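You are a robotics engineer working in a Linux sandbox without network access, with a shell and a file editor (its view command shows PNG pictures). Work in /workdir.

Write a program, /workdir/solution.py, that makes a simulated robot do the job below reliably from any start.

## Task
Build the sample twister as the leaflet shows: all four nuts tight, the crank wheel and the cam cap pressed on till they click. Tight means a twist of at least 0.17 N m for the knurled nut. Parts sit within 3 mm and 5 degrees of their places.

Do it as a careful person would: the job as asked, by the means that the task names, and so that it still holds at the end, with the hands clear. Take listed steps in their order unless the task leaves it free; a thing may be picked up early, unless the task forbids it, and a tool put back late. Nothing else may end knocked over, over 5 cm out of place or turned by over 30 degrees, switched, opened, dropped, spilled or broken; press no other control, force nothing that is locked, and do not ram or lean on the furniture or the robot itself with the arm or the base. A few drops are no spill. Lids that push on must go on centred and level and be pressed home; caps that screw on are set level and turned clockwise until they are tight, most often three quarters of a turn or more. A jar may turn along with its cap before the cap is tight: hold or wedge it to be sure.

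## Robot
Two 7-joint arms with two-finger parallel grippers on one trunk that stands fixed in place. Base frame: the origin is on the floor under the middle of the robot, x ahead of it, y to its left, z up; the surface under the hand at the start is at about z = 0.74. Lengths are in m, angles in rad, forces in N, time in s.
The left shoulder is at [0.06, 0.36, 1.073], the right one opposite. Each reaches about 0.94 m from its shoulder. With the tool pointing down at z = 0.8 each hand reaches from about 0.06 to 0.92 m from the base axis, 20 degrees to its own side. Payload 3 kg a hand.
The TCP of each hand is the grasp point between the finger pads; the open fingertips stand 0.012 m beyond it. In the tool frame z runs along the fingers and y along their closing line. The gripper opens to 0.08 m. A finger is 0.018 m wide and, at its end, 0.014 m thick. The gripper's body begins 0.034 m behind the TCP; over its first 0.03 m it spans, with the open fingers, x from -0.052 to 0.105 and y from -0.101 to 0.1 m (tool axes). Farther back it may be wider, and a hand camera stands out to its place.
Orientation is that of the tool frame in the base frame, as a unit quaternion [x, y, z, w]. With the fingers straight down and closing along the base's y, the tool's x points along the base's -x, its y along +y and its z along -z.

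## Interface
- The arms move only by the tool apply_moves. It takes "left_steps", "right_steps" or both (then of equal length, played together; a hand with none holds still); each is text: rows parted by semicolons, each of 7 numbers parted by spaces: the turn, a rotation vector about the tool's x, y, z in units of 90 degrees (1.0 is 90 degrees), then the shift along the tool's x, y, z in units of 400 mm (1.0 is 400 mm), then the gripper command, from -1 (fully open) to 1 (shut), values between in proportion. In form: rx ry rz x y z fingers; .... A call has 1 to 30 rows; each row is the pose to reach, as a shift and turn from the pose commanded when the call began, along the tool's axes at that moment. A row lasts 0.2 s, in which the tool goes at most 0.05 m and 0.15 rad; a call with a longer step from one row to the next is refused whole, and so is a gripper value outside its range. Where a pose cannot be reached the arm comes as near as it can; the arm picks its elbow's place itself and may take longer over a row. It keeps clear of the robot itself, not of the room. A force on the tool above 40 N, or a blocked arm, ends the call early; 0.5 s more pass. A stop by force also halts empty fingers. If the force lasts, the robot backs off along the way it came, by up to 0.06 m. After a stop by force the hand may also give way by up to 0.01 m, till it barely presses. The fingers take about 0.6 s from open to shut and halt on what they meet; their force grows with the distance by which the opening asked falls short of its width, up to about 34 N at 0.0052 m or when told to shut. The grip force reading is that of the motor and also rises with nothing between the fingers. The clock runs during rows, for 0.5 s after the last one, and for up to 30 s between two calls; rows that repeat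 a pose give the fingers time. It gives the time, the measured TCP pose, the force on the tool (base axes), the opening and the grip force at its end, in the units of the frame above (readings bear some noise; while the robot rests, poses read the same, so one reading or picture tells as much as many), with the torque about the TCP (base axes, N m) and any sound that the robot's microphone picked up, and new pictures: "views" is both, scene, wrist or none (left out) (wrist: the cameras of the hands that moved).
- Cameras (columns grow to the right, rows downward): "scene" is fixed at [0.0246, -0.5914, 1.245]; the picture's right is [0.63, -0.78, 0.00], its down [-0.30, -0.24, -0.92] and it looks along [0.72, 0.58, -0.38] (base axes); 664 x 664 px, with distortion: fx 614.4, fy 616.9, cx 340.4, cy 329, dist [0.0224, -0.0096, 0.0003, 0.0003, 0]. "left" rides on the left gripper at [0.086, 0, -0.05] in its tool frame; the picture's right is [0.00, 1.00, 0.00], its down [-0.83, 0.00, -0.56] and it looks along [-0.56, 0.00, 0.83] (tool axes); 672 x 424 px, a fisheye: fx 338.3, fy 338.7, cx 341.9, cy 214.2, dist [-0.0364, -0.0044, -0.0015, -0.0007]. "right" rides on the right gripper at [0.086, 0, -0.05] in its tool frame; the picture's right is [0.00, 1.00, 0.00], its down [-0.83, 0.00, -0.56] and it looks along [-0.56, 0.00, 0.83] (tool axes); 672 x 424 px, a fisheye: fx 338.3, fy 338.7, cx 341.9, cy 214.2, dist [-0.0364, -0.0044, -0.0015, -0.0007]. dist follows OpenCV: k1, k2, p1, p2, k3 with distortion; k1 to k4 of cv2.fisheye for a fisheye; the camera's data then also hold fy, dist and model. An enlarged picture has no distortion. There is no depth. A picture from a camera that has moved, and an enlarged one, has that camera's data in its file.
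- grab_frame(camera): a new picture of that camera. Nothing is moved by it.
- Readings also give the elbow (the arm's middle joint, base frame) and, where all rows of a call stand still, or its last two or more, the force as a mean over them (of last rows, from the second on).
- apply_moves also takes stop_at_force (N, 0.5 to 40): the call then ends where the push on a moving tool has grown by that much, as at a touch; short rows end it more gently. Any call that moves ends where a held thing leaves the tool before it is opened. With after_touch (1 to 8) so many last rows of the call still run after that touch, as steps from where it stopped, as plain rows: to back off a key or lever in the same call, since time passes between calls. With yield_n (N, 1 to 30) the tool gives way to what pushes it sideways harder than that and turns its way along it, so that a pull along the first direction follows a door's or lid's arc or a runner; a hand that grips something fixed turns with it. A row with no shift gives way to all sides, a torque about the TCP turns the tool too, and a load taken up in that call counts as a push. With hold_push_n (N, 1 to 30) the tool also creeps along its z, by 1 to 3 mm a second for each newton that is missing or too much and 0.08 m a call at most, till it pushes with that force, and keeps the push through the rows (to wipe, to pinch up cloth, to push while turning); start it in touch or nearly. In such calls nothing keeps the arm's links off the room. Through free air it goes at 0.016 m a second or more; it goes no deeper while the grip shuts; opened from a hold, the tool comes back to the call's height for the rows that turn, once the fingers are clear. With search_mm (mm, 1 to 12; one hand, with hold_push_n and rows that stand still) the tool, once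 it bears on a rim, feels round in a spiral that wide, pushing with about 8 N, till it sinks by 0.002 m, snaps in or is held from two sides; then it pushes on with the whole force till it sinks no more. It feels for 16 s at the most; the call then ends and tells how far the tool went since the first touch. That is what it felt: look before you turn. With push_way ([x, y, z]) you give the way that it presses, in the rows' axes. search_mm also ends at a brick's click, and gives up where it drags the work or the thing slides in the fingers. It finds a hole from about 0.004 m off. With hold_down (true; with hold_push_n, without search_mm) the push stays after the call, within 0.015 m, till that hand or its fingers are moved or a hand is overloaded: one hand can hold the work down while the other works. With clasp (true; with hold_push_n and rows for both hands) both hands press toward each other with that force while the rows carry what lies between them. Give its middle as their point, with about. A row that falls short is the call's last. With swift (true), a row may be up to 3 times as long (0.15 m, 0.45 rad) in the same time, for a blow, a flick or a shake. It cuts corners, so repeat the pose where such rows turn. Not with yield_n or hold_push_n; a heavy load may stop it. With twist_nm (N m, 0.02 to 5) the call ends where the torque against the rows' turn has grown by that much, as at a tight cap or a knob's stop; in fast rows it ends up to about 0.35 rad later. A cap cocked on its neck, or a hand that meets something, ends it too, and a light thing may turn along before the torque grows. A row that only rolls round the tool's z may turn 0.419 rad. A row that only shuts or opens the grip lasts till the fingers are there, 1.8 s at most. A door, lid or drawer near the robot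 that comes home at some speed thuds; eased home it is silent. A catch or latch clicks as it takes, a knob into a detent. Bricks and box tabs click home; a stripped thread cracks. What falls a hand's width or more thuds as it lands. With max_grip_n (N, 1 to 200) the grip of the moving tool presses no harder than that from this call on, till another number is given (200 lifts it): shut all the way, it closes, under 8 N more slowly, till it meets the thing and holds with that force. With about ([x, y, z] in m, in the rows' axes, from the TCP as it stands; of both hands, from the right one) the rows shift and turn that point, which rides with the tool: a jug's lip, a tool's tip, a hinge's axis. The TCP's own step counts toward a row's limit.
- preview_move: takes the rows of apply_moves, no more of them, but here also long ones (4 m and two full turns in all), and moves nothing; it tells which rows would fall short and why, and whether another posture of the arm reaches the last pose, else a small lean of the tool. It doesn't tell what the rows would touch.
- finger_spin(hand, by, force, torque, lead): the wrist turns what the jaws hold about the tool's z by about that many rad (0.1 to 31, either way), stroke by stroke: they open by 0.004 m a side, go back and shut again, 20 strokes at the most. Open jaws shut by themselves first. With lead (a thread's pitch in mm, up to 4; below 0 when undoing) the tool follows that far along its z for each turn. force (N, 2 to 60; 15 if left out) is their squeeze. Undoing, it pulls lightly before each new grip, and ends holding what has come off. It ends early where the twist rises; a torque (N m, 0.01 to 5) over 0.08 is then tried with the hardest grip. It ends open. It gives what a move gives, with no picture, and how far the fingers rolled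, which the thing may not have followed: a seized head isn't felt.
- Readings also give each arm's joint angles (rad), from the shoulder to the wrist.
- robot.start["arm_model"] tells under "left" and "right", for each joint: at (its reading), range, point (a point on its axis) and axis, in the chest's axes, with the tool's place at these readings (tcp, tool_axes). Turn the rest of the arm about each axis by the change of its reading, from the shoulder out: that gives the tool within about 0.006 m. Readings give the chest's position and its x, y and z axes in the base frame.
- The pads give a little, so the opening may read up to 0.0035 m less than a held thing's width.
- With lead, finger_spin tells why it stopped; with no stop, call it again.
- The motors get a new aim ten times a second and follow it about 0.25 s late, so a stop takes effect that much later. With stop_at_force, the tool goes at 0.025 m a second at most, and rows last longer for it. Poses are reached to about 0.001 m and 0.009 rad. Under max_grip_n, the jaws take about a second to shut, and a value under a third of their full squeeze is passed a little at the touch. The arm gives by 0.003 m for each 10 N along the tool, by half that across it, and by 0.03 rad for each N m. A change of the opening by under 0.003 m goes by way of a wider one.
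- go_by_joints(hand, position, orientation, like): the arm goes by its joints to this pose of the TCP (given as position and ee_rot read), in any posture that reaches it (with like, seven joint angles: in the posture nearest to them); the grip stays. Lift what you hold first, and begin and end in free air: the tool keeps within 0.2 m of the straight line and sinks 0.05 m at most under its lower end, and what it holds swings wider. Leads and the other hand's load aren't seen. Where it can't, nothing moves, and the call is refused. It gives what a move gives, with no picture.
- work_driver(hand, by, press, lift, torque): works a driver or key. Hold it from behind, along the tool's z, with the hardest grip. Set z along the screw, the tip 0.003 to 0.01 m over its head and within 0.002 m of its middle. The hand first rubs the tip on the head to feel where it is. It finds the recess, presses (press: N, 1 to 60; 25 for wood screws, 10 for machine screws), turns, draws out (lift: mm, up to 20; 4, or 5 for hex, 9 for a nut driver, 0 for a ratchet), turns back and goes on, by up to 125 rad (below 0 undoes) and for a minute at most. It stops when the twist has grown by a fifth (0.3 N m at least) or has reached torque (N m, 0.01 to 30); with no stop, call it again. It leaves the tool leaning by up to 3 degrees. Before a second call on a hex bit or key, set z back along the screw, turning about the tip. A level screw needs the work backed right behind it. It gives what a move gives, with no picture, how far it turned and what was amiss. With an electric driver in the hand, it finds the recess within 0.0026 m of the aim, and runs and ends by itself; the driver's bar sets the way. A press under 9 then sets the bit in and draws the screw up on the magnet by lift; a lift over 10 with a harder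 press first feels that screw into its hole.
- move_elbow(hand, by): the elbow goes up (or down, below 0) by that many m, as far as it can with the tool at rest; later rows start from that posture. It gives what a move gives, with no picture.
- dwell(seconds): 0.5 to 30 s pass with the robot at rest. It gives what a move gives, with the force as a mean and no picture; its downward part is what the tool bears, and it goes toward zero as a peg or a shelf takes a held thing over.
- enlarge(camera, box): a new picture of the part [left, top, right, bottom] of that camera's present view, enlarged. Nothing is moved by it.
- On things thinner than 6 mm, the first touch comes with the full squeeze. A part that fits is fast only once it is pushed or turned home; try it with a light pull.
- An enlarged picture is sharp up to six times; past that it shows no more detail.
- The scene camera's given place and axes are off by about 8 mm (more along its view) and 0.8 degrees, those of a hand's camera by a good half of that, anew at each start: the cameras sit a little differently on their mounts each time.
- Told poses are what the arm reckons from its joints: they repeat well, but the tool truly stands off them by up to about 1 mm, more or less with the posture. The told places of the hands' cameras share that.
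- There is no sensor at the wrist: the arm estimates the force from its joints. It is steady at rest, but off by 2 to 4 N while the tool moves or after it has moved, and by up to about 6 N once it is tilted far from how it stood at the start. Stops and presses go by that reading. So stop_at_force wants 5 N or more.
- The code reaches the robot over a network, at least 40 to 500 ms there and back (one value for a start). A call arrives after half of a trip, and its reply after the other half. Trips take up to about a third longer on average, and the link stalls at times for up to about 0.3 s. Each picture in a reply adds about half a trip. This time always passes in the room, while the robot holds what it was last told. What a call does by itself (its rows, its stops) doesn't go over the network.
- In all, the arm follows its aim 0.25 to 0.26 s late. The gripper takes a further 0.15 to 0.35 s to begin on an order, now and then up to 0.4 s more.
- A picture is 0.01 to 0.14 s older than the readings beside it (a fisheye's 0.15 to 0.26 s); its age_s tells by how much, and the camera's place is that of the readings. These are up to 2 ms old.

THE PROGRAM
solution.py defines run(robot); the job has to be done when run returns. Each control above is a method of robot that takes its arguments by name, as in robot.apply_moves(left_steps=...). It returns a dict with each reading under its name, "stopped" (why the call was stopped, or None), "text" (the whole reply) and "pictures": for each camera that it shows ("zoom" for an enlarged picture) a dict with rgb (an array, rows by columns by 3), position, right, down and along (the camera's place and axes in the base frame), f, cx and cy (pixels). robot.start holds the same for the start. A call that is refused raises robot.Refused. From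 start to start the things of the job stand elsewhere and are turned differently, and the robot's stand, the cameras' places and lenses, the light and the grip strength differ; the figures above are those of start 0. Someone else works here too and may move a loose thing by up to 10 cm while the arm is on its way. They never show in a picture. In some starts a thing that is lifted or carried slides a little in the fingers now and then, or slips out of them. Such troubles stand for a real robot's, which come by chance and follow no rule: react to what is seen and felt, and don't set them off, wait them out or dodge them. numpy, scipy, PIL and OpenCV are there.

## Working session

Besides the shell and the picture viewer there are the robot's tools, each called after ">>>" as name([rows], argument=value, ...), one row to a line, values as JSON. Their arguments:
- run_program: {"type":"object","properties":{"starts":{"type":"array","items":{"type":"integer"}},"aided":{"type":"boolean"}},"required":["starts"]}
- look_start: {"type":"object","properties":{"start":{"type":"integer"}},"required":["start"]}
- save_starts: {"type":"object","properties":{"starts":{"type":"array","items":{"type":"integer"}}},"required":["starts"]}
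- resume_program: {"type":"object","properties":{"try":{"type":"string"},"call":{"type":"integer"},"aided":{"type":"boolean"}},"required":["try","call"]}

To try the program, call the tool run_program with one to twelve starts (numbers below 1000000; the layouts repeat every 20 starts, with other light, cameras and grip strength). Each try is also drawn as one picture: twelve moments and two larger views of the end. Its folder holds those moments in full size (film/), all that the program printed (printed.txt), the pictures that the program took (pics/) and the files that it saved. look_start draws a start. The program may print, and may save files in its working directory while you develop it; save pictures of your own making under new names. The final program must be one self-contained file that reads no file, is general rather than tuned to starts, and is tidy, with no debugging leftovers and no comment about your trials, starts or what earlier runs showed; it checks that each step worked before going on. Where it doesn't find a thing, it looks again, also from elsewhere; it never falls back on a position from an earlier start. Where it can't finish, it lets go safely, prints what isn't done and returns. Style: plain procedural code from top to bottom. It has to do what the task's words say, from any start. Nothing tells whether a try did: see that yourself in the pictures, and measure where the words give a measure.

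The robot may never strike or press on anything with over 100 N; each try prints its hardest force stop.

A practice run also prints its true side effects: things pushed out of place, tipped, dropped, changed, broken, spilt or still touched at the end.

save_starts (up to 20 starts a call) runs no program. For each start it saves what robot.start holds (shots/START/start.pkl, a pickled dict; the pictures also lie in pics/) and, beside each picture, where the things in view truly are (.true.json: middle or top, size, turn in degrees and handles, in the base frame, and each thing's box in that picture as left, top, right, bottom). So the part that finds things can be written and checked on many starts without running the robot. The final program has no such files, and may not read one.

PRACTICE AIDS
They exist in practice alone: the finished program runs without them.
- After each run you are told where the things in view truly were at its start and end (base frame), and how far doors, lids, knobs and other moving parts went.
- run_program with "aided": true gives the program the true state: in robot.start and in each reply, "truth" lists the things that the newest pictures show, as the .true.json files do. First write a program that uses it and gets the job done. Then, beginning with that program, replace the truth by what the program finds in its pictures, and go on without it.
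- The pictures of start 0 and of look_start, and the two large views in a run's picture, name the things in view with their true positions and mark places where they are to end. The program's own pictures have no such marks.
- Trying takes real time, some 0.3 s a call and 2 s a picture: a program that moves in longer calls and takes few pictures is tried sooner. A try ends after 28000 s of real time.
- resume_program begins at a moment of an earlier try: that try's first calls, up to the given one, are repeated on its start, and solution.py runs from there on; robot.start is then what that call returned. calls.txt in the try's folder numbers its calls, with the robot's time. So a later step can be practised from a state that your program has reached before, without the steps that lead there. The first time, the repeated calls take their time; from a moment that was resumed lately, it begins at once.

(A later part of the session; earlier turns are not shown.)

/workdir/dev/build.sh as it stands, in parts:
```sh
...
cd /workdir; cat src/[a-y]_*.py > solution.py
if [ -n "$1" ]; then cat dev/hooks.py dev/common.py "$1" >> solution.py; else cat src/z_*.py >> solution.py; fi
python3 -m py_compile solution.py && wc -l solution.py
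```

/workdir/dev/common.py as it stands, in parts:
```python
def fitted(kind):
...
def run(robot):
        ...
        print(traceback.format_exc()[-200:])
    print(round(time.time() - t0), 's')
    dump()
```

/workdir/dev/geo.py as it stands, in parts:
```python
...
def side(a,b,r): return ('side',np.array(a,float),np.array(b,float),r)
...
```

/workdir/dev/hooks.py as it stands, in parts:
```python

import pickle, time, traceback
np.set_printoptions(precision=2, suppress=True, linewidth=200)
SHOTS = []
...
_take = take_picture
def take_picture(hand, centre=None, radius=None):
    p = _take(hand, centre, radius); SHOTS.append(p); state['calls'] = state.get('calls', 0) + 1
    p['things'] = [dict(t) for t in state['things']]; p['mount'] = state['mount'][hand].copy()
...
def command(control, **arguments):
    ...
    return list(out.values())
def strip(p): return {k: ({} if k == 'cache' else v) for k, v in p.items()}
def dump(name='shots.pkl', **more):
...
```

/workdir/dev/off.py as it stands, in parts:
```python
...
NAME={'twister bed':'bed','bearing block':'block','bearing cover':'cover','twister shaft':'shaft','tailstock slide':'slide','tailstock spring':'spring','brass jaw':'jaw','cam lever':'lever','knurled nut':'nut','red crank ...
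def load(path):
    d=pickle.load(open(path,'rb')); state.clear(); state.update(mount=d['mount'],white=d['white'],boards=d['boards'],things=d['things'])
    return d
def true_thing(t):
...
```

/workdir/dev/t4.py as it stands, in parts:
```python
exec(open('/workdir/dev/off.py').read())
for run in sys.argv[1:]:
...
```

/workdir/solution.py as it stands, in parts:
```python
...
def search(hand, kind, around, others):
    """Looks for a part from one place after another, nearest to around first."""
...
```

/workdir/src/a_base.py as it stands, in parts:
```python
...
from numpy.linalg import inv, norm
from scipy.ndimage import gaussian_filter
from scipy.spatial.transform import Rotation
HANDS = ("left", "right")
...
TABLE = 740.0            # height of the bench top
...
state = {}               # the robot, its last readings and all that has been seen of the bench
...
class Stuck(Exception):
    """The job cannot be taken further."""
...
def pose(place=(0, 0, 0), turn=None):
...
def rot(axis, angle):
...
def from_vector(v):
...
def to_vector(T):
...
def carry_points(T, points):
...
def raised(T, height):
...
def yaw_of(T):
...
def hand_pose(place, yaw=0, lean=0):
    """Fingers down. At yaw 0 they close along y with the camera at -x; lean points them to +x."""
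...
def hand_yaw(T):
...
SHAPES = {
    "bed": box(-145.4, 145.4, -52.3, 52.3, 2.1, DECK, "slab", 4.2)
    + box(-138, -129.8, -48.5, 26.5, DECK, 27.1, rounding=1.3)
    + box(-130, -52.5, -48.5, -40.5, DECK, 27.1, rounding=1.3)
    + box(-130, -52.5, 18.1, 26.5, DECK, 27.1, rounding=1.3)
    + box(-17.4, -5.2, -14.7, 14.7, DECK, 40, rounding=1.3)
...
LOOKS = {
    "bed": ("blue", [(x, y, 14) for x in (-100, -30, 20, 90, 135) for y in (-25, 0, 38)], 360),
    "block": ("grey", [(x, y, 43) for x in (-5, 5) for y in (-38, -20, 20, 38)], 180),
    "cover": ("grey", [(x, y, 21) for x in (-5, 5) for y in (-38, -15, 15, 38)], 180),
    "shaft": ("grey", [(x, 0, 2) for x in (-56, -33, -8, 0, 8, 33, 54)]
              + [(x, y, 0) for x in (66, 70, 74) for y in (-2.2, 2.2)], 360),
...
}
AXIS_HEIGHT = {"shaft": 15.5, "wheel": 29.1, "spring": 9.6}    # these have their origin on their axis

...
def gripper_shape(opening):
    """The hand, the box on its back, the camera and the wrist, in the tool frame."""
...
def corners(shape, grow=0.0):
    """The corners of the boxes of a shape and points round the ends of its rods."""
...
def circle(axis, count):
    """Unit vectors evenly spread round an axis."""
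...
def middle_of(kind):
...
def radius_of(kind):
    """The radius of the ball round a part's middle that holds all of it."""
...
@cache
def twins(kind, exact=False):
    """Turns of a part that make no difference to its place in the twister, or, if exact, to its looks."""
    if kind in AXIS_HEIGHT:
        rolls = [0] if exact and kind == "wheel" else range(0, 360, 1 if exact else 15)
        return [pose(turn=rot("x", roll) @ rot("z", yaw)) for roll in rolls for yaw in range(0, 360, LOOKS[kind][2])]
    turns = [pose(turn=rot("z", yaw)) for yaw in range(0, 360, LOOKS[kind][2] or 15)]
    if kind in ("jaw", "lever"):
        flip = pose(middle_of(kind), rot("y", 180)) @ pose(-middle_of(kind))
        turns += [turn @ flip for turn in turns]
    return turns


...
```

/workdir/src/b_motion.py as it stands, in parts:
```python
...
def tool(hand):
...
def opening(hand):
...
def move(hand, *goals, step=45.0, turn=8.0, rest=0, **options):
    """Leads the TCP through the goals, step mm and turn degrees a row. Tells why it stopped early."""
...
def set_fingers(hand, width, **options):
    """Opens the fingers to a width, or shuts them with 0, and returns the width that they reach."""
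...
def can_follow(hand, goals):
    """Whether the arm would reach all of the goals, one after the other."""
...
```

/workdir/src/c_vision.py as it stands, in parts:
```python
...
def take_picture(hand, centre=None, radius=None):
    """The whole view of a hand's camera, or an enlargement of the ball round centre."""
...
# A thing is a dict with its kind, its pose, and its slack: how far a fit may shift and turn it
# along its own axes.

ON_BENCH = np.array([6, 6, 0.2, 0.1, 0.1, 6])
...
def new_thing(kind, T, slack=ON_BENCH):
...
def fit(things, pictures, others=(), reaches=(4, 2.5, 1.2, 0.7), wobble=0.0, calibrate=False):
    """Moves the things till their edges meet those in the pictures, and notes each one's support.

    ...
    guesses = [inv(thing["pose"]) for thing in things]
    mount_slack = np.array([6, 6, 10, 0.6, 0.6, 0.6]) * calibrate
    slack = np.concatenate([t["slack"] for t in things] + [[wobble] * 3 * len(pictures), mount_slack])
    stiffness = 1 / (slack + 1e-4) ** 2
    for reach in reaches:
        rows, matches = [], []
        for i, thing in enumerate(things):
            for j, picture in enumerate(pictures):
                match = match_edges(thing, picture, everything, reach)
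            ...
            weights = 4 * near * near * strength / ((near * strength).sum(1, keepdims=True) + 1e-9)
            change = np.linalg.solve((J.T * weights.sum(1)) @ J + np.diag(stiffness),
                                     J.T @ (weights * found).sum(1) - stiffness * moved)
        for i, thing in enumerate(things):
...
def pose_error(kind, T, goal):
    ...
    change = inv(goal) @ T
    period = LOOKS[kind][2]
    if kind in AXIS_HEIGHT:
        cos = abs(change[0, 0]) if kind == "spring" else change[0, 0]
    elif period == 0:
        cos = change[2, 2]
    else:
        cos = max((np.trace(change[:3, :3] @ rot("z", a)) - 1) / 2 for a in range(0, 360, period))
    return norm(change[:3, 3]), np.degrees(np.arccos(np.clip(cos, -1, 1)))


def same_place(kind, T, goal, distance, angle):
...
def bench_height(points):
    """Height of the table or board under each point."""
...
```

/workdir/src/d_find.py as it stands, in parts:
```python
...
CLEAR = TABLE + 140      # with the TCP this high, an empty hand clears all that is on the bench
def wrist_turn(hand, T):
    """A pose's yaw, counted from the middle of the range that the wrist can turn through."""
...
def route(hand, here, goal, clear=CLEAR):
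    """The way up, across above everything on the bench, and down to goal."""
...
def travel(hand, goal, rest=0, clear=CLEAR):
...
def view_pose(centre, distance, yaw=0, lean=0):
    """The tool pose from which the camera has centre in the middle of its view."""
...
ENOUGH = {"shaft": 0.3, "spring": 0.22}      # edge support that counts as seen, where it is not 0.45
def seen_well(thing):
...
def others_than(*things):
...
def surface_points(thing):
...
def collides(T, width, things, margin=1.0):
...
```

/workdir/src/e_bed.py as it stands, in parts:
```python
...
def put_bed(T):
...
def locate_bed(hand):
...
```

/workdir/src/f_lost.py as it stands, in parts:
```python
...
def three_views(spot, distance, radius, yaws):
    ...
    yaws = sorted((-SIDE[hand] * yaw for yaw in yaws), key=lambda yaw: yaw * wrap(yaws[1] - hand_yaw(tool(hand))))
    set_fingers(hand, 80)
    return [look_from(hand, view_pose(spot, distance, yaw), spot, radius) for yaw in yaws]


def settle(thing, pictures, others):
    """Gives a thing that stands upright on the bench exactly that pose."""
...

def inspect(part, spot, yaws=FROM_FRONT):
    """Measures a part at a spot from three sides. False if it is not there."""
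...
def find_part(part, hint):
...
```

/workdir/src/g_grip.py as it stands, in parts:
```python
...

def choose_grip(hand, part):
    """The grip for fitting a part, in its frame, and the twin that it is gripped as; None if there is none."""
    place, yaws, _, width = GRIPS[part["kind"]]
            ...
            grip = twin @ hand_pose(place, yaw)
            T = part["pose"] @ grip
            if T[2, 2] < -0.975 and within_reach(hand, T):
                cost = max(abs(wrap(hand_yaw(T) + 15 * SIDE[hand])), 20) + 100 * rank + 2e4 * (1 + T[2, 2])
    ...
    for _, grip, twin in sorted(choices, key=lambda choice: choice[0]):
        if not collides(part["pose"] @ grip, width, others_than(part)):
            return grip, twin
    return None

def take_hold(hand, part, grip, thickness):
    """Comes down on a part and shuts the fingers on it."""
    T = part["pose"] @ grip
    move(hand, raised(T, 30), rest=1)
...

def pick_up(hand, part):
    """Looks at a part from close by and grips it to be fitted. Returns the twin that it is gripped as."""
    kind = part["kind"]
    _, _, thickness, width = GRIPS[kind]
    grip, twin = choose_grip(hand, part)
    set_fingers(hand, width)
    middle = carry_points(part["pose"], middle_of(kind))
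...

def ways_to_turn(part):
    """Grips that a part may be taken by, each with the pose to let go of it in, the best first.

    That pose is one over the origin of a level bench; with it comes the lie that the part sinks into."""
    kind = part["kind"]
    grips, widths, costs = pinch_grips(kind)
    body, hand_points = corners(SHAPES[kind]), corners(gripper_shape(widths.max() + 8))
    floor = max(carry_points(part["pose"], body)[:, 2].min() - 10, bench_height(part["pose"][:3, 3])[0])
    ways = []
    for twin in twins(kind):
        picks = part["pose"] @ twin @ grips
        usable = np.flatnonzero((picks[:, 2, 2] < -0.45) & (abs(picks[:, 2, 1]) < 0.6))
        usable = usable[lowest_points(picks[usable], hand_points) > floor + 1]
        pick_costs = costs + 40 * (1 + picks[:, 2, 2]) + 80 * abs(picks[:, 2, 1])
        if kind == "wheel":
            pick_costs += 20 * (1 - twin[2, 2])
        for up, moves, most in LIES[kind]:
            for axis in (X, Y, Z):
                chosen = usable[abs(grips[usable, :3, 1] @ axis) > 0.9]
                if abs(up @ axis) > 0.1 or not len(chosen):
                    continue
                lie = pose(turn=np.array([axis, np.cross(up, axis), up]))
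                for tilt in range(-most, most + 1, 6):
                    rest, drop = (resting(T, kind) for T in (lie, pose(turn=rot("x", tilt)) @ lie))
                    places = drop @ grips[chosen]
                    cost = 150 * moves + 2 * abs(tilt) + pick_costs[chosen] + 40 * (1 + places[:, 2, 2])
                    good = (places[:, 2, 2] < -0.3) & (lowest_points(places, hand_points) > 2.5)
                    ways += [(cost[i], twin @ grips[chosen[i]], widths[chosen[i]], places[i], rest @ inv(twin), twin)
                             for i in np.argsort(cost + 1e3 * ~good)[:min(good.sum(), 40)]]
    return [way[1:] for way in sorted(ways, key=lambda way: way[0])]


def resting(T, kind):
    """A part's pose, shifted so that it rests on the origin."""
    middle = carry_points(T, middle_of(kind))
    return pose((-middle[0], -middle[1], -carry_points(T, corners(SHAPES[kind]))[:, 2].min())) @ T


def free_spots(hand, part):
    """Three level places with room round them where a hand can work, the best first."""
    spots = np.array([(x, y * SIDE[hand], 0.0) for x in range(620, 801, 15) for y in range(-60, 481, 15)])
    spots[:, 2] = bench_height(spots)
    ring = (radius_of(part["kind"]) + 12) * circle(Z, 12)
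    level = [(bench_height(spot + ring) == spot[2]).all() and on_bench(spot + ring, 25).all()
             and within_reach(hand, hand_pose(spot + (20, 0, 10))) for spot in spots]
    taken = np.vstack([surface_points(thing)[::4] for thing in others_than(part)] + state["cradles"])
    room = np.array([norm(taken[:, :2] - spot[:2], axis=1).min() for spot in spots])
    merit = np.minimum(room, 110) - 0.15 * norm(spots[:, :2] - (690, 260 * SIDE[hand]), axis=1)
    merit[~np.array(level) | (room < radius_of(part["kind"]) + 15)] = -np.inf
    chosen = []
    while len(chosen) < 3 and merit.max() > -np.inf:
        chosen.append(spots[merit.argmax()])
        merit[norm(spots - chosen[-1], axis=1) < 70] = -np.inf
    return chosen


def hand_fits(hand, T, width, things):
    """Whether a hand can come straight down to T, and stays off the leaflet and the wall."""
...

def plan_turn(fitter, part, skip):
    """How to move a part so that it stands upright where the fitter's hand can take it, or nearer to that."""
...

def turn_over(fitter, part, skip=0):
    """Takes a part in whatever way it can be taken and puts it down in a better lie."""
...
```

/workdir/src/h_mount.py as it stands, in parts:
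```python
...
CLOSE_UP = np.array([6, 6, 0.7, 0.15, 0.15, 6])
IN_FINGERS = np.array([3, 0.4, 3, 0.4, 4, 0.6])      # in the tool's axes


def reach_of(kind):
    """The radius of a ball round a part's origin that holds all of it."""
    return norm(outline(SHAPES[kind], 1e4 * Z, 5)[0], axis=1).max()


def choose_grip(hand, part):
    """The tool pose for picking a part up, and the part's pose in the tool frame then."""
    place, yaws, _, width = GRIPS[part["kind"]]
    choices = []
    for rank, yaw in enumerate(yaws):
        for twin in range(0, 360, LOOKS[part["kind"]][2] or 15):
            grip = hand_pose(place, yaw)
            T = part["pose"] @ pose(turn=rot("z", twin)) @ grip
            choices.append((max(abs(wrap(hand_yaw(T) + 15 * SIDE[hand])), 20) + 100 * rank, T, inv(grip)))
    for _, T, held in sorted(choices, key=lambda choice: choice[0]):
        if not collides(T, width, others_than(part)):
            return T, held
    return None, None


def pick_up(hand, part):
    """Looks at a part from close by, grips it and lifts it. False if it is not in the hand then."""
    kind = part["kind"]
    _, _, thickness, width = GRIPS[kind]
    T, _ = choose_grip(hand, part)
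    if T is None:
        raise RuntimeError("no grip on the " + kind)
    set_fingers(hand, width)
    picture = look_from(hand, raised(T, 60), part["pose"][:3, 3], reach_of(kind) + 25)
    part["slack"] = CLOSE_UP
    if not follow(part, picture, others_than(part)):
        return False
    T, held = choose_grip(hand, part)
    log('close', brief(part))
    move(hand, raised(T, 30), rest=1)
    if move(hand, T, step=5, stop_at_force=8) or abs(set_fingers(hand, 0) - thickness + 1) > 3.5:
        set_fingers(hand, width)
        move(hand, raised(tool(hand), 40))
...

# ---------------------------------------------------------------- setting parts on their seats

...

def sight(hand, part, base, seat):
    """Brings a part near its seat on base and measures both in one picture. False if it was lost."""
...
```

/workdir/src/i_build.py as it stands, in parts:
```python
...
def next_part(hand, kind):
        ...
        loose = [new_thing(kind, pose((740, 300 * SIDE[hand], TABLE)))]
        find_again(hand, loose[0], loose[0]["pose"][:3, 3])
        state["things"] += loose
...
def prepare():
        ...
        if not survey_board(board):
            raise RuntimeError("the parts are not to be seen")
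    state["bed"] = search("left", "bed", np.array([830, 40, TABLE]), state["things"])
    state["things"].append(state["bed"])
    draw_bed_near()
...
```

```bash
cd /workdir; for k in 8 9; do grep -h "sight\|check" runs/018_start$k/log.txt | sed -e 's/^\[[0-9]* t=[0-9]*\] //; s/([-0-9.,]*|/(/g; s/  */ /g' | cut -c1-150; done | head -62; grep -h "left the tool" runs/018_start*/log.txt | cut -c1-220
```

```text
sight block(0.97) bed(0.74) slid [-0.35 0.38 -0.38 0.43 -0.25 -0.05] base [-1.29 1.21 -0.36 -0.1 -0.05 -0.21]
check block(0.92) bed(0.91) [ 0.35 0.64 -0.16 0.35 -0.21 -0.14] 1.0
sight block(0.95) bed(0.80) slid [0.36 0.31 0.01 0.18 0.09 0.22] base [ 0.45 0.02 0.38 -0.09 -0.25 -0.03]
check block(0.93) bed(0.84) [ 0.11 0.02 -1.05 0.23 0.01 -0.05] 1.0
sight shaft(0.79) bed(0.70) slid [-0.38 0.22 -0.36 0.01 0.36 0.04] base [ 0.44 -0.05 -0.33 0.06 -0.01 0.09]
check shaft(0.69) bed(0.71) [ 0.43 -0.06 -0.75 -0.47 0.01 -0.38] 0.9230769276618958
sight cover(0.90) bed(0.68) slid [-0.28 0.42 0.15 0.16 0.02 0.05] base [-0.88 -0.22 -0.1 -0.03 0.23 -0.02]
check cover(0.81) bed(0.82) [ 0.22 -0.19 -0.45 0.41 -0.1 -0.28] 1.0
sight cover(0.93) bed(0.79) slid [ 0.12 0.17 0.34 0.07 -0.22 0.12] base [ 0.42 0.02 0.41 -0.04 -0.22 -0.08]
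check cover(0.87) bed(0.78) [ 0.19 0.08 -0.75 0.25 0.27 -0.04] 1.0
sight nut(0.90) bed(0.79) slid [-0.19 0.32 -0.57 0.08 -0.19 0. ] base [-0.28 0.11 -0.07 -0.06 0.11 0.02]
check nut(0.82) bed(0.76) [ 0.06 0.7 5.78 0.99 -0.33 -0.03] 1.0
sight nut(0.80) bed(0.69) slid [ 0.27 0.25 0.01 0.03 -0.16 0. ] base [ 0.12 -0.42 0.25 0.24 0.09 0. ]
check nut(0.26) bed(0.62) [-0.23 -1.42 -2.9 -0.3 -0.02 -0.05] 1.0
sight nut(0.91) bed(0.64) slid [ 1. 0.42 0.67 0.13 -0.4 -0. ] base [-0. 0.55 -0.71 -0.08 -0.06 0.02]
check nut(0.81) bed(0.74) [ 0.77 0.63 6.46 0.41 -0.39 0.02] 1.0
sight nut(0.75) bed(0.77) slid [ 0.31 0.31 -0.31 0.07 -0.59 0. ] base [ 0.5 -0.23 0.6 0.08 -0.14 -0.23]
check nut(0.34) bed(0.73) [ 0.17 -0.97 -3.38 -0.29 -1.15 -0.08] 1.0
sight wheel(0.83) bed(0.56) slid [-0.28 0.05 -0.6 0.04 -0.24 0.05] base [ 0.35 0.86 -0.56 -0. 0.06 0.23]
check wheel(0.73) bed(0.62) [ 0.64 0.75 1.25 -3.26 -0.4 0.61] 1.0
sight slide(0.88) bed(0.88) slid [-0.33 -1.05 0.19 -0.25 -0.81 0.18] base [-0.1 -2.17 0.12 0.03 -0.06 -0.23]
check slide(0.83) bed(0.79) [ 0.67 -0.65 -0.58 -0.02 0.15 0.03] 0.875
sight spring(0.36) bed(0.77) slid [-0.47 -0.15 -0.42 0. -0.45 -0.02] base [ 0.02 0.36 0.64 -0.01 0.04 0.37]
check spring(0.39) bed(0.75) [-0.56 1.44 -0.26 -0.07 0.14 0.26] 0.234375
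sight jaw(0.93) slide(0.78) slid [ 0.49 -0.04 -0.27 -0.17 -2.71 0.29] base [-0.51 0.77 0.71 -0. -0.03 -0.52]
check jaw(0.69) slide(0.82) [-0.04 0.2 0.15 1.16 -0.19 -0.07] 1.0
sight lever(0.87) slide(0.72) slid [-0.01 -0.37 -0.55 -0.02 -0.58 0.19] base [ 0.3 -0.08 -0.12 0.03 -0.02 -0.02]
check lever(0.84) slide(0.80) [-0.31 0.2 -0.13 -0.03 -0.04 0.03] 1.0
sight cap(0.70) slide(0.74) slid [-0.45 -0.36 1.38 -0.08 -0.36 -0. ] base [-0.04 -0.32 0.23 0. -0.06 -0.28]
check cap(0.80) slide(0.74) [-0.19 0.93 0.75 0.39 -0. -0.33] 1.0
sight block(0.93) bed(0.73) slid [ 0.92 0.04 0.31 0.39 -0.05 0.27] base [ 0.07 -0.23 -0.41 -0.14 0.06 -0.12]
check block(0.93) bed(0.91) [ 0.4 -0.17 -0.42 0.07 -0.22 -0.07] 0.98828125
sight block(0.93) bed(0.71) slid [-0.04 0.18 -0.06 0.15 -0.01 -0.15] base [ 0.2 0.23 0.51 0.02 -0.18 -0.01]
check block(0.92) bed(0.87) [ 0.25 0.21 -0.97 -0.51 -0.06 0.1 ] 1.0
sight shaft(0.86) bed(0.82) slid [ 0.38 0.17 -0.32 0.01 0.26 -0.04] base [ 0.31 0.74 -0.03 0.2 -0.03 -0.12]
check shaft(0.63) bed(0.75) [-0.15 -0.24 -0.25 0.02 -0.07 -0.13] 0.9230769276618958
sight cover(0.94) bed(0.74) slid [-0.15 -0.23 0.71 -0.11 0.24 0.01] base [-0.31 -0.95 -0.42 -0.25 0.13 0.13]
check cover(0.91) bed(0.83) [ 0.03 0.23 -0.51 0.41 -0.13 0.3 ] 1.0
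sight cover(0.94) bed(0.79) slid [-0.13 -0.1 -0.86 -0.07 0.2 0.1 ] base [ 0.15 0.14 0.36 0.03 -0.18 -0.05]
check cover(0.95) bed(0.86) [ 0.16 -0.16 -0.84 0.07 -0.49 0.12] 1.0
sight nut(0.92) bed(0.85) slid [ 0.38 -0.07 -0.84 -0.05 0.18 -0. ] base [-0.38 0.13 -0.04 -0.01 0.19 0.13]
check nut(0.85) bed(0.74) [-0.06 0.43 6.45 0.3 -0.3 -0.01] 1.0
sight nut(0.78) bed(0.75) slid [ 0.42 -0.02 -0.77 0.02 -0.01 0. ] base [ 0.33 -0.41 0.33 0.27 -0.09 -0.13]
check nut(0.27) bed(0.71) [ 0.61 -1.31 -2.65 -0.37 0. -0.02] 1.0
sight nut(0.94) bed(0.80) slid [ 1.21 -0.13 -0.29 -0.06 -0.21 -0. ] base [ 0.06 0.22 0.03 -0.03 -0.03 0.03]
check nut(0.85) bed(0.76) [ 0.12 0.3 5.32 -0. 0.03 -0.09] 1.0
sight nut(0.82) bed(0.77) slid [ 1.29 -0.14 -1.36 -0.05 -0.34 0. ] base [ 0.44 -0.04 0.06 0.07 -0.03 -0.18]
check nut(0.28) bed(0.78) [ 1.11 -2.02 -1.47 -0.51 -0.93 -0.1 ] 1.0
sight wheel(0.84) bed(0.75) slid [ 1.13 0.23 0.23 -0.12 -0.4 0.32] base [ 0.38 0.57 -0.57 0. 0.06 0.22]
check wheel(0.74) bed(0.67) [-0.08 -0.17 0.76 -0.72 -0.5 0.01] 1.0
sight slide(0.86) bed(0.85) slid [-0.88 0.42 -0.1 0.11 -0.94 0.43] base [-0.2 1.12 -0.93 0.02 -0.14 -0.14]
check slide(0.89) bed(0.82) [-0.37 -0.67 0.34 -0.2 0.48 0.14] 0.75
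sight spring(0.44) bed(0.87) slid [ 1.11 0.16 -1.39 0. -0.82 0.05] base [-0.1 -0.19 1.3 -0.19 -0.13 0.28]
check spring(0.40) bed(0.86) [-0.63 0.39 0.96 -0.21 0.18 0.76] 0.7239583134651184
sight jaw(0.98) slide(0.78) slid [ 0.56 0.09 0.02 0.13 -3.14 -0.21] base [-0.56 -0.03 0.09 0.06 -0. -0.22]
check jaw(0.68) slide(0.76) [-0.09 1.78 -0.13 2.37 -0.44 -0.38] 1.0
sight lever(0.90) slide(0.72) slid [ 0.37 -0.21 -0.15 -0.05 -0.44 -0.16] base [ 0.5 0.32 0.17 -0.01 -0.02 -0.67]
check lever(0.81) slide(0.69) [-0.09 0.47 -0.16 0.06 0.28 -0.86] 1.0
sight cap(0.75) slide(0.69) slid [-0.82 0.02 0.82 0.01 -1.19 0. ] base [-0.24 -0.57 -0.36 0.02 -0.04 0.21]
check cap(0.75) slide(0.71) [-0.44 1.26 0.46 0.96 -0.21 -0.41] 1.0
[100 t=361]      r [645.9 -26.7 814.2] yaw=0.3 F=[-0.1, 0.3, 2.7] M=[0.09, 0.08, 0.08] w=0.0 gf=32.0 {'stop_at_force': 8}  row 1 (right hand): the held thing left the tool; the commanded pose i
[49 t=206]      r [658.9 -66.5 811.3] yaw=2.4 F=[-0.3, 0.5, -0.6] M=[-0.19, 0.02, 0.08] w=0.0 gf=20.0   row 18 (right hand): the held thing left the tool; the commanded pose 
[39 t=93]      r [758.  -83.7 811. ] yaw=-4.7 F=[-0.2, -0.3, -0.5] M=[0.0, -0.02, -0.03] w=0.0 gf=16.3   row 11 (right hand): the held thing left the tool; the commanded pose 
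[60 t=176]      r [693.6 -81.  811.2] yaw=10.2 F=[-0.8, -1.3, 0.1] M=[0.18, -0.15, 0.02] w=0.0 gf=15.6   row 12 (right hand): the held thing left the tool; the commanded pose 
[69 t=224]      r [625.3 -79.  812. ] yaw=-7.3 F=[-0.1, -1.2, -1.1] M=[0.19, -0.13, -0.06] w=0.0 gf=15.8   row 17 (right hand): the held thing left the tool; the commanded pose 
[39 t=120]      r [719.5 -66.7 811. ] yaw=-24.2 F=[-1.9, 0.8, -0.2] M=[0.05, -0.06, -0.17] w=0.0 gf=14.5   row 17 (right hand): the held thing left the tool; the commanded pose 
[60 t=199]      r [654.4 -83.7 810.4] yaw=2.7 F=[-1.9, 0.8, -0.2] M=[-0.04, 0.1, 0.22] w=0.0 gf=15.8   row 13 (right hand): the held thing left the tool; the commanded pose 
[211 t=542]      r [ 718.9 -193.8  879.6] yaw=-0.6 F=[-3.1, -2.6, -0.3] M=[0.26, -0.34, -0.02] w=0.0 gf=27.5   row 7 (right hand): the held thing left the tool; the commanded pose i
[39 t=125]      r [726.  -77.6 810.3] yaw=-29.4 F=[0.0, 0.0, -0.4] M=[-0.02, -0.14, 0.0] w=0.0 gf=14.4   row 18 (right hand): the held thing left the tool; the commanded pose 
```

```bash
cd /workdir; python3 - <<'E'
def sub(path, old, new, count=1):
    s=open(path).read(); assert old in s, (path, old[:60]); open(path,'w').write(s.replace(old,new) if count==0 else s.replace(old,new,count))

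sub('src/a_base.py','''@cache
def twins(kind, exact=False):
    """Turns of a part that make no difference to its place in the twister, or, if exact, to its looks."""
    if kind in AXIS_HEIGHT:
        rolls = [0] if exact and kind == "wheel" else range(0, 360, 1 if exact else 15)
        return [pose(turn=rot("x", roll) @ rot("z", yaw)) for roll in rolls for yaw in range(0, 360, LOOKS[kind][2])]
    turns = [pose(turn=rot("z", yaw)) for yaw in range(0, 360, LOOKS[kind][2] or 15)]
    if kind in ("jaw", "lever"):
''','''@cache
def twins(kind):
    """The turns of a part that make no difference to the twister."""
    turns = [pose(turn=rot("z", yaw)) for yaw in range(0, 360, LOOKS[kind][2] or 15)]
    if kind in AXIS_HEIGHT:
        turns = [turn @ pose(turn=rot("x", roll)) for turn in turns for roll in range(0, 360, 15)]
    if kind in ("jaw", "lever"):
''')
sub('src/a_base.py','''AXIS_HEIGHT = {''','''ROUND = {"shaft": 0, "wheel": 0, "spring": 0, "nut": 2, "cap": 2}      # round about this one of their axes
AXIS_HEIGHT = {''')
sub('src/a_base.py','from scipy.ndimage','from scipy.linalg import block_diag\nfrom scipy.ndimage')

sub('src/c_vision.py','''# along its own axes.
''','''# along the axes of the base frame or, while it is held, of the tool.
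''')
sub('src/c_vision.py','''    mount_slack = np.array([6, 6, 10, 0.6, 0.6, 0.6]) * calibrate
    slack = np.concatenate([t["slack"] for t in things] + [[wobble] * 3 * len(pictures), mount_slack])
    stiffness = 1 / (slack + 1e-4) ** 2
''','''    slack = np.concatenate([t["slack"] for t in things]
                           + [[wobble] * 3 * len(pictures), np.array([6, 6, 10, 0.6, 0.6, 0.6]) * calibrate])
    axes = block_diag(*[t.get("held", t["pose"])[:3, :3] for t in things for _ in range(2)],
                      np.eye(3 * len(pictures) + 6))
    stiffness = axes.T @ np.diag(1 / (slack + 1e-4) ** 2) @ axes
''')
sub('src/c_vision.py','''@ J + np.diag(stiffness),
                                     J.T @ (weights * found).sum(1) - stiffness * moved)''','''@ J + stiffness,
                                     J.T @ (weights * found).sum(1) - stiffness @ moved)''')
sub('src/c_vision.py','''    period = LOOKS[kind][2]
    if kind in AXIS_HEIGHT:
        cos = abs(change[0, 0]) if kind == "spring" else change[0, 0]
    elif period == 0:
        cos = change[2, 2]
    else:
        cos = max((np.trace(change[:3, :3] @ rot("z", a)) - 1) / 2 for a in range(0, 360, period))
    return''','''    if kind in ROUND:
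        cos = change[ROUND[kind], ROUND[kind]]
        cos = abs(cos) if kind == "spring" else cos
    else:
        change = max((change @ twin for twin in twins(kind)), key=np.trace)
        cos = np.trace(change) / 2 - 1
    return''')

s=open('src/f_lost.py').read()
a=s.index('def settle('); b=s.index('def inspect(')
s=s[:a]+'''def resting(T, kind):
    """A part's pose, shifted so that it rests on the origin."""
    middle = carry_points(T, middle_of(kind))
    return pose((-middle[0], -middle[1], -carry_points(T, corners(SHAPES[kind]))[:, 2].min())) @ T


def settle(thing, pictures, others):
    """Makes a thing that seems to lie flat on the bench lie exactly so."""
    kind, T = thing["kind"], thing["pose"]
    axis = T[:3, abs(T[2, :3]).argmax()]
    wanted = Z * np.sign(axis[2])
    if kind in ROUND and abs(T[2, ROUND[kind]]) < 0.5:
        axis = T[:3, ROUND[kind]]
        wanted = axis * (1, 1, 0)
    turn = Rotation.from_rotvec(np.cross(axis, wanted))
    middle = carry_points(T, middle_of(kind))
    flat = pose((*middle[:2], bench_height(middle)[0])) @ resting(pose(turn=turn.as_matrix()) @ T, kind)
    if turn.magnitude() < 0.2 and norm(carry_points(flat, middle_of(kind)) - middle) < 3:
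        trial = new_thing(kind, flat)
        fit([trial], pictures, others, reaches=(1.2, 0.7), wobble=0.2)
        if trial["support"] > 0.9 * thing["support"]:
            thing["pose"] = trial["pose"]


'''+s[b:]
s=s.replace('''    set_fingers(hand, 80)
    return [look_from''','''    return [look_from''')
open('src/f_lost.py','w').write(s)

s=open('src/g_grip.py').read()
s=s.replace('''def choose_grip(hand, part):
    """The grip for fitting a part, in its frame, and the twin that it is gripped as; None if there is none."""''','''def choose_grip(hand, part, lie):
    """The grip for fitting a part that has the pose lie, and the twin that it is gripped as; or None."""''')
s=s.replace('''            T = part["pose"] @ grip
            if T[2, 2] < -0.975''','''            T = lie @ grip
            if T[2, 2] < -0.975''')
s=s.replace('''        if not collides(part["pose"] @ grip, width, others_than(part)):
            return grip, twin''','''        if not collides(lie @ grip, width, others_than(part)):
            return grip, twin''')
s=s.replace('''def pick_up(hand, part):
    """Looks at a part from close by and grips it to be fitted. Returns the twin that it is gripped as."""
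    kind = part["kind"]
    _, _, thickness, width = GRIPS[kind]
    grip, twin = choose_grip(hand, part)
''','''def pick_up(hand, part, grip):
    """Looks at a part from close by and grips it to be fitted."""
    kind = part["kind"]
    _, _, thickness, width = GRIPS[kind]
''').replace('''    take_hold(hand, part, grip, thickness)
    return twin
''','''    take_hold(hand, part, grip, thickness)
''')
a=s.index('def ways_to_turn('); b=s.index('def free_spots(')
s=s[:a]+'''def ways_to_turn(part):
    """Yields the ways to take a part and put it down, the best first.

    Each has the grip and its width, and, for a level bench at the origin, the pose of the hand as it
    lets go, the pose that the part then sinks into, and the direction in which its top then points."""
    kind = part["kind"]
    grips, widths, grip_costs = pinch_grips(kind)
    hand_points = corners(gripper_shape(widths.max() + 8))
    floor = bench_height(part["pose"][:3, 3])[0]
    moves, ways = [], []
    for twin in twins(kind):
        picks = part["pose"] @ twin @ grips
        usable = np.flatnonzero((picks[:, 2, 2] < -0.45) & (abs(picks[:, 2, 1]) < 0.6))
        usable = usable[lowest_points(picks[usable], hand_points) > floor + 1]
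        pick_costs = grip_costs + 40 * picks[:, 2, 2] + 80 * abs(picks[:, 2, 1]) - 20 * twin[2, 2] * (kind == "wheel")
        for (up, further, most), axis in product(LIES[kind], (X, Y, Z)):
            chosen = usable[abs(grips[usable, :3, 1] @ axis) > 0.9]
            if up @ axis == 0 and len(chosen):
                lie = pose(turn=np.array([axis, np.cross(up, axis), up]))
                for tilt in range(-most, most + 1, 6):
                    drop = resting(pose(turn=rot("x", tilt)) @ lie, kind)
                    places = drop @ grips[chosen]
                    good = (places[:, 2, 2] < -0.3) & (lowest_points(places, hand_points) > 2.5)
                    costs = 150 * further + 2 * abs(tilt) + pick_costs[chosen] + 40 * places[:, 2, 2]
                    ways.append(np.c_[costs, chosen, np.full(len(chosen), len(moves))][good])
                    moves.append((twin, drop, resting(lie, kind)))
    ways = np.vstack(ways + [np.zeros((0, 3))])
    for _, i, j in ways[np.argsort(ways[:, 0])].astype(int):
        twin, drop, lie = moves[j]
        yield twin @ grips[i], widths[i], drop @ grips[i], lie @ inv(twin), lie[:3, 2]


'''+s[b:]
a=s.index('def plan_turn('); b=s.index('def turn_over(')
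s=s[:a]+'''def place_choices(hand, spots, place, top):
    """Frames on the bench for putting a part down, best where the fingers point away from the robot
    and the part's top does not."""
    frames = [(rank, pose(spot, rot("z", yaw))) for rank, spot in enumerate(spots) for yaw in range(0, 360, 30)]
    costs = [rank + abs(wrist_turn(hand, T @ place)) / 200 - (T @ place)[0, 2] + 3 * max(T[0, :3] @ top, 0)
             for rank, T in frames]
    return [frames[i][1] for i in np.argsort(costs)[:15]]


def plan_turn(fitter, part, skip):
    """How to move a part so that it stands upright where the fitter's hand can take it, or nearer to that."""
    kind, others, spots = part["kind"], others_than(part), free_spots(fitter, part)
    deadline, tried, fits = time.process_time() + 90, set(), {}
    for grip, thickness, place, lie, top in ways_to_turn(part):
        pick, width = part["pose"] @ grip, min(thickness + 16, 80)
        for hand in (fitter, HANDS[fitter == "left"]):
            gist = hand, *np.round(5 * np.r_[pick[:3, 1], pick[:3, 2], place[:3, 2]])
            if gist in tried or time.process_time() > deadline:
                continue
            if (hand, grip.tobytes()) not in fits:
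                fits[hand, grip.tobytes()] = hand_fits(hand, pick, width, others + [part])
            if not fits[hand, grip.tobytes()]:
                continue
            tried.add(gist)
            way_there = route(hand, tool(hand), pick)
            for frame in place_choices(hand, spots, place, top) if can_follow(hand, way_there) else ():
                if (hand_fits(hand, frame @ place, width, others)
                        and (top[2] < 0.9 or choose_grip(fitter, part, frame @ lie))
                        and can_follow(hand, way_there + route(hand, pick, frame @ place, CLEAR + radius_of(kind)))):
                    if skip == 0:
                        return hand, grip, thickness, frame @ place, frame @ lie
                    skip -= 1
                    break
    raise Stuck(f"a {kind} lies where it cannot be taken")


'''+s[b:]
open('src/g_grip.py','w').write(s)

s=open('src/h_mount.py').read()
a=s.index('# ---------------------------------------------------------------- setting parts on their seats'); b=s.index('def sight(')
head=s[a:b]
s=head+'''IN_FINGERS = np.array([3, 0.4, 3, 0.4, 4, 0.6])
SLIDES = [(x, 0, z, 0, turn, 0) for x in (0, -6, 6) for z in (0, 6) for turn in (0, -12, 12)]


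def measure_held(part, picture, others):
    """Fits a held part to a picture, trying the ways in which it may have slid if it does not fit well."""
    trials = []
    for slide in SLIDES:
        trials.append(dict(part, pose=picture["tool"] @ from_vector(slide) @ part["held"], slack=IN_FINGERS))
        fit(trials[-1:], [picture], others)
        if trials[0]["support"] > ENOUGH.get(part["kind"], 0.45) * 1.5:
            break
    best = max(trials, key=lambda trial: trial["support"])
    part.update(pose=best["pose"], slack=IN_FINGERS, held=inv(picture["tool"]) @ best["pose"])


def sight(hand, part, base, seat):
    """Brings a held part near its seat on base and measures both in one picture."""
    for _ in range(4):
        held = part["held"]
        travel(hand, base["pose"] @ pose(SEATING[part["kind"]][2]) @ seat @ inv(held), rest=3)
        picture = take_picture(hand, (2 * tool(hand) @ held + base["pose"] @ seat)[:3, 3] / 3, 90)
        measure_held(part, picture, others_than(part))
        trial = dict(base, slack=CLOSE_UP)
        fit([part, trial], [picture], others_than(part, base))
        part["held"] = inv(picture["tool"]) @ part["pose"]
        log('sight', brief(part), brief(trial), 'slid', to_vector(part["held"] @ inv(held)), 'base', to_vector(inv(base["pose"]) @ trial["pose"]))
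        if not seen_well(trial):
            locate_bed(hand)
            continue
        put_bed(trial["pose"] @ inv(base["pose"]) @ state["bed"]["pose"])
        if same_place(part["kind"], part["held"], held, 4, 5):
            return


def push_along(hand, way, distance):
    """Goes slowly along a way till it has gone the distance or sticks. Tells what is left."""
    start = tool(hand)[:3, 3]
    left = distance
    for _ in range(6):
        limit = 8 if distance - left < 8 else 12
        move(hand, pose(way * left) @ tool(hand), step=2, stop_at_force=limit)
        before, left = left, distance - (tool(hand)[:3, 3] - start) @ way
        if before - left < 0.7 or left < 1:
            break
    return left


def way_on(kind, base):
    return -base["pose"][:3, 0] if kind == "wheel" else -Z


def under_way(part, base, seat):
    """Whether a part is on its seat or has begun to go onto it."""
    kind, goal = part["kind"], base["pose"] @ seat
    way = way_on(kind, base)
    left = (goal - part["pose"])[:3, 3] @ way
    return left < SEATING[kind][0] and same_place(kind, pose(left * way) @ part["pose"], goal, 2.5, 7)


def slip_on(hand, part, base, seat):
    """Leads a held part onto its seat. Where it sticks, tries again a little to one side."""
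    entry, gap, _ = SEATING[part["kind"]]
    for aside in (0, 0, 1, 2, 3, 4):
        sight(hand, part, base, seat)
        way = way_on(part["kind"], base)
        T = pose(1.3 * (aside > 0) * circle(way, 4)[aside - 1]) @ base["pose"] @ seat @ inv(part["held"])
        before = pose(-(entry + 14) * way) @ T
        move(hand, raised(before, max(0, tool(hand)[2, 3] - before[2, 3])))
        for distance, step in ((14, 20), (7, 4), (3, 2)):
            move(hand, pose(-(entry + distance) * way) @ T, step=step)
        left = push_along(hand, way, (T - tool(hand))[:3, 3] @ way - gap)
        log('left', round(left, 1), 'off aim', to_vector(inv(pose(-gap * way) @ T) @ tool(hand)))
        if left <= 2.5:
            return
        move(hand, pose(-(entry + 14 - gap - left) * way) @ tool(hand), step=10)
    raise Stuck(f"a {part['kind']} does not go on")


def press_home(hand, way):
    """Pushes ever harder till the click is heard."""
    for limit in (12, 15, 18, 22):
        if not state["heard"]:
            move(hand, pose(8 * way) @ tool(hand), step=1, stop_at_force=limit)
    return bool(state["heard"])


def tighten(hand, part):
    """Runs a nut down its thread till the twist has risen well over what is asked."""
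    place, _, _, width = GRIPS["nut"]
    square = hand_pose(carry_points(tool(hand) @ part["held"], place), hand_yaw(tool(hand)))
    if not same_place("nut", square, tool(hand), 1.5, 2):
        set_fingers(hand, width)
        move(hand, square, step=3)
        set_fingers(hand, 0)
    torque = min(0.3, 0.011 * state["readings"][hand + "_grip_force"])
    return any(command("finger_spin", hand=hand, by=31, force=22, torque=torque, lead=1.0)["stopped"]
               for _ in range(5))


def on_seat(part, goal):
    return same_place(part["kind"], part["pose"], goal, 2.5, 4.5)


def check_seat(hand, part, base, seat):
    """Whether a part that has just been let go is seen on its seat."""
    part.update(pose=base["pose"] @ seat, slack=np.array([2, 2, 2, 2, 2, 3.0]))
    if part["kind"] == "spring":
        travel(hand, view_pose(part["pose"][:3, 3], 170, yaw_of(base["pose"]) + 90), rest=3)
    picture = take_picture(hand, part["pose"][:3, 3], 90)
    trial = dict(base, slack=CLOSE_UP)
    fit([part, trial], [picture], others_than(part, base))
    log('check', brief(part), brief(trial), to_vector(inv(trial["pose"] @ seat) @ part["pose"]))
    part["pose"] = base["pose"] @ inv(trial["pose"]) @ part["pose"]
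    return seen_well(part) and on_seat(part, base["pose"] @ seat)


def fit_part(hand, part, base, place, grip, twin):
    """Takes a part to its seat, or on from where it has stopped on it, makes it fast and lets go."""
    kind, seat = part["kind"], pose(place) @ inv(twin)
    begun = under_way(part, base, seat)
    pick_up(hand, part, grip)
    state["heard"] = ""
    if begun:
        way = way_on(kind, base)
        begun = push_along(hand, way, (base["pose"] @ seat - part["pose"])[:3, 3] @ way - SEATING[kind][1] + 1) < 3.5
    if not begun:
        move(hand, raised(tool(hand), 20), step=10)
        slip_on(hand, part, base, seat)
    if kind == "nut":
        part["loose"] = not tighten(hand, part)
    elif kind in ("wheel", "cap"):
        part["loose"] = not press_home(hand, way_on(kind, base))
    let_go(hand, part, GRIPS[kind][3])
    if not check_seat(hand, part, base, seat):
        raise Lost


def mount(hand, part, base, place):
    """Fetches a part and fits it at a place on base, wherever it has got to meanwhile."""
    part["loose"] = part["kind"] in ("nut", "wheel", "cap")
    failures = 0
    log('=====', part["kind"])
    for _ in range(16):
        if on_seat(part, base["pose"] @ pose(place)) and not part["loose"]:
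            part["fitted"] = True
            return
        try:
            grip = choose_grip(hand, part, part["pose"])
            if grip:
                fit_part(hand, part, base, place, *grip)
            else:
                turn_over(hand, part, failures // 2 % 3)
        except Lost:
            log('LOST', part["kind"])
            failures += 1
            recover(part)
    raise Stuck(f"a {part['kind']} could not be fitted")


def recover(part):
    """Opens the hand that has lost a part, and finds the part again."""
    hint = part["pose"][:3, 3]
    for hand in HANDS:
        if state["gripped"][hand]:
            hint = tool(hand)[:3, 3]
        if state["fingers"][hand] == 0:
            set_fingers(hand, opening(hand) + 10 * (opening(hand) > 2))
    part.pop("held", None)
    find_part(part, hint)
'''
open('src/h_mount.py','w').write(s)

s=open('src/i_build.py').read()
s=s.replace('''        find_again(hand, loose[0], loose[0]["pose"][:3, 3])''','''        find_part(loose[0], loose[0]["pose"][:3, 3])''')
s=s.replace('''            raise RuntimeError("the parts are not to be seen")
    state["bed"] = search("left", "bed", np.array([830, 40, TABLE]), state["things"])
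''','''            raise Stuck("the parts are not to be seen")
    state["cradles"] = [surface_points(thing)[::4] for thing in state["things"] if thing["kind"] in AXIS_HEIGHT]
    state["bed"] = new_thing("bed", pose((840, 40, TABLE), rot("z", -90)))
''')
open('src/i_build.py','w').write(s)

s=open('dev/hooks.py').read()
s=s.replace('''    p = _take(hand, centre, radius); SHOTS.append(p);''','''    for i in range(len(SHOTS)):
        if 'rgb' in SHOTS[i] and sys.getrefcount(SHOTS[i]) <= 2: del SHOTS[i]['rgb']; SHOTS[i]['cache'] = {}
    p = _take(hand, centre, radius); cv2.imwrite(f'shot{len(SHOTS)}.png', p['rgb'][..., ::-1], [cv2.IMWRITE_PNG_COMPRESSION, 1]); SHOTS.append(p);''')
s=s.replace("import pickle, time, traceback","import pickle, time, traceback, sys, resource")
s=s.replace("def strip(p): return {k: ({} if k == 'cache' else v) for k, v in p.items()}","def strip(p): return {k: ({} if k == 'cache' else v) for k, v in p.items() if k != 'rgb'}")
open('dev/hooks.py','w').write(s)
s=open('dev/common.py').read()
s=s.replace("print(round(time.time() - t0), 's')","print(round(time.time() - t0), 's', resource.getrusage(resource.RUSAGE_SELF).ru_maxrss // 1024, 'MB')")
open('dev/common.py','w').write(s)
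s=open('dev/off.py').read()
s=s.replace('''def load(path):
    d=pickle.load(open(path,'rb'));''','''import os
class Shot(dict):
    def __missing__(self,k):
        if k!='rgb': raise KeyError(k)
        self['rgb']=cv2.imread(self['file'])[...,::-1].copy(); return self['rgb']
def log(*a): print(*a)
def brief(t):
    T = t['pose']; return f"{t['kind']}({T[0,3]:.1f},{T[1,3]:.1f},{T[2,3]:.1f},{yaw_of(T):.1f}|{t.get('support',0):.2f})"
def load(path):
    d=pickle.load(open(path,'rb'))
    if 'shots' in d: d['shots']=[Shot(p,file=f'{os.path.dirname(path)}/shot{i}.png') for i,p in enumerate(d['shots'])]
   ''')
s=s.replace("things=d['things'])\n    return d","things=d['things'],bed=next((t for t in d['things'] if t['kind']=='bed'),None),cradles=[])\n    return d")
open('dev/off.py','w').write(s)
E
python3 dev/t4.py 018_start9 | cut -c1-170; python3 dev/t2.py | cut -c1-150; df -h /workdir | tail -1
```

```text
0 left [ 600.  220. 1070.]; 1 right [ 600. -220. 1070.]; 2 left [700. 358. 960.]; 3 left [711. 300. 932.]; 4 left [711. 414. 933.]; 5 left [740. 342. 853.]; 6 left [728. 
slide [array([ -8.,   3., -12.]), array([ 125., -114.,  -16.])] (array([0.3, 0.2]), 0.75, np.float32(0.75)) 0.3 3.2s
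lever [array([10.,  1.,  4.]), array([-39.,  -4.,   3.]), array([-90., -94.,   1.])] (array([0.3, 0.9]), 0.75, np.float32(0.73)) 0.1 1.0s
jaw [array([-1.,  1.,  5.]), array([-15.,   9.,  34.])] (array([0.2, 0.5]), 0.69, np.float32(0.68)) 0.1 0.7s
cap [array([-1.,  0., -1.]), array([ -12., -119.,   -1.]), array([ -42., -119.,    2.])] (array([0.5, 1.2]), 0.8, np.float32(0.8)) 0.1 1.0s
spring [array([-0.,  0.,  0.]), array([ 27., -86.,  -1.]), array([-0., -6., 24.])] (array([0.6, 2.4]), 0.58, np.float32(0.52)) 0.1 1.6s
block [array([ 2., -1., -0.]), array([ 56.,  10., -21.])] (array([0.2, 0.1]), 0.85, np.float32(0.85)) 0.3 1.7s
block [array([ 0., -3.,  3.]), array([ 52.,  32., -20.])] (array([0.3, 0. ]), 0.78, np.float32(0.77)) 0.1 0.7s
cover [array([ 1., -1.,  5.]), array([ 53.,   3., -10.]), array([-50.,  -1.,  25.])] (array([0.3, 0.5]), 0.79, np.float32(0.77)) 0.1 1.0s
cover [array([ 3., -1.,  4.]), array([ 56.,   7., -10.]), array([-46., -10.,  23.])] (array([0.5, 1.1]), 0.69, np.float32(0.68)) 0.1 0.7s
nut [array([ 1., -0.,  2.]), array([-13.,   2.,  22.])] (array([0.3, 1.6]), 0.79, np.float32(0.78)) 0.1 1.0s
nut [array([1., 0., 2.]), array([-16.,   5.,  20.])] (array([0.3, 1.1]), 0.79, np.float32(0.79)) 0.1 0.6s
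nut [array([1., 0., 2.]), array([-16.,   1.,  20.])] (array([0.4, 1.4]), 0.83, np.float32(0.82)) 0.1 0.6s
nut [array([ 1., -0.,  2.]), array([-9.,  1., 25.])] (array([0.5, 1.3]), 0.77, np.float32(0.76)) 0.1 0.7s
shaft [array([ -0., -10.,   3.]), array([ 1., 80., -6.])] (array([0.3, 0.2]), 0.55, np.float32(0.54)) 0.2 2.4s
wheel [array([ 1., 15., -6.])] (array([0.6, 0.6]), 0.78, np.float32(0.78)) 0.1 1.2s
0 (826,53,-104) h-66/-104 (706,69,-65) h125/-65 (658,47,-100) 12 0.6s
1 (879,26,-69) h-134/21 (846,54,-59) h-66/-59 (734,56,-44) h125/46 (657,31,-98) 9 0.5s
2 (844,57,-91) h-66/-91 (722,48,-52) h125/-52 (657,37,-99) 10 0.4s
3 (844,41,-102) h125/78 (718,3,-144) h-66/-144 (642,39,-107) 47 0.8s
4 (844,67,-94) h-66/-94 (720,69,-56) h125/-56 (660,51,-100) 16 0.4s
5 (827,38,-101) h-66/-101 (708,43,-61) h125/-61 (658,29,-98) 11 0.5s
6 (866,38,-96) h125/-6 (838,1,-105) h-134/-15 (825,53,-93) h125/87 (712,18,-139) h-66/-139 (641,40,-104) 40 0.8s
7 (863,33,-95) h125/-5 (842,11,-104) h125/76 (721,-9,-148) h-66/32 (638,30,-108) 54 0.7s
8 (851,35,-103) h125/77 (718,-3,-146) h-66/34 (639,51,-106) 50 0.7s
9 (830,39,-89) h-66/-89 (713,58,-60) h125/-60 (658,41,-100) 11 0.4s
10 (850,29,-77) h-66/-77 (716,61,-56) h125/-56 (657,30,-99) 9 0.4s
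11 (833,66,-102) h-66/-102 (711,66,-60) h125/-60 (659,48,-99) 10 0.5s
12 (818,41,-79) h-66/-79 (718,49,-55) h125/-55 (658,36,-99) 10 0.4s
13 (841,31,-95) h-66/-95 (716,38,-58) h125/-58 (659,25,-100) 16 0.5s
14 (837,61,-81) h-66/-81 (720,77,-55) h125/-55 (666,14,-96) h-66/-96 (653,42,-97) 4 0.7s
15 (846,22,-61) h-66/-61 (717,69,-56) h125/-56 (660,21,-98) 20 0.5s
16 (857,26,-102) h125/78 (721,-10,-146) h-66/34 (639,47,-106) 46 0.6s
17 (818,69,-101) h-66/-101 (706,69,-62) h125/-62 (656,50,-99) 9 0.5s
18 (816,41,-104) h-66/-104 (701,58,-66) h125/-66 (658,40,-98) 7 0.6s
19 (812,67,-100) h-66/-100 (709,68,-63) h125/-63 (658,47,-100) 13 0.6s
/dev/vda        252G  2.9G   79G   4% /
```

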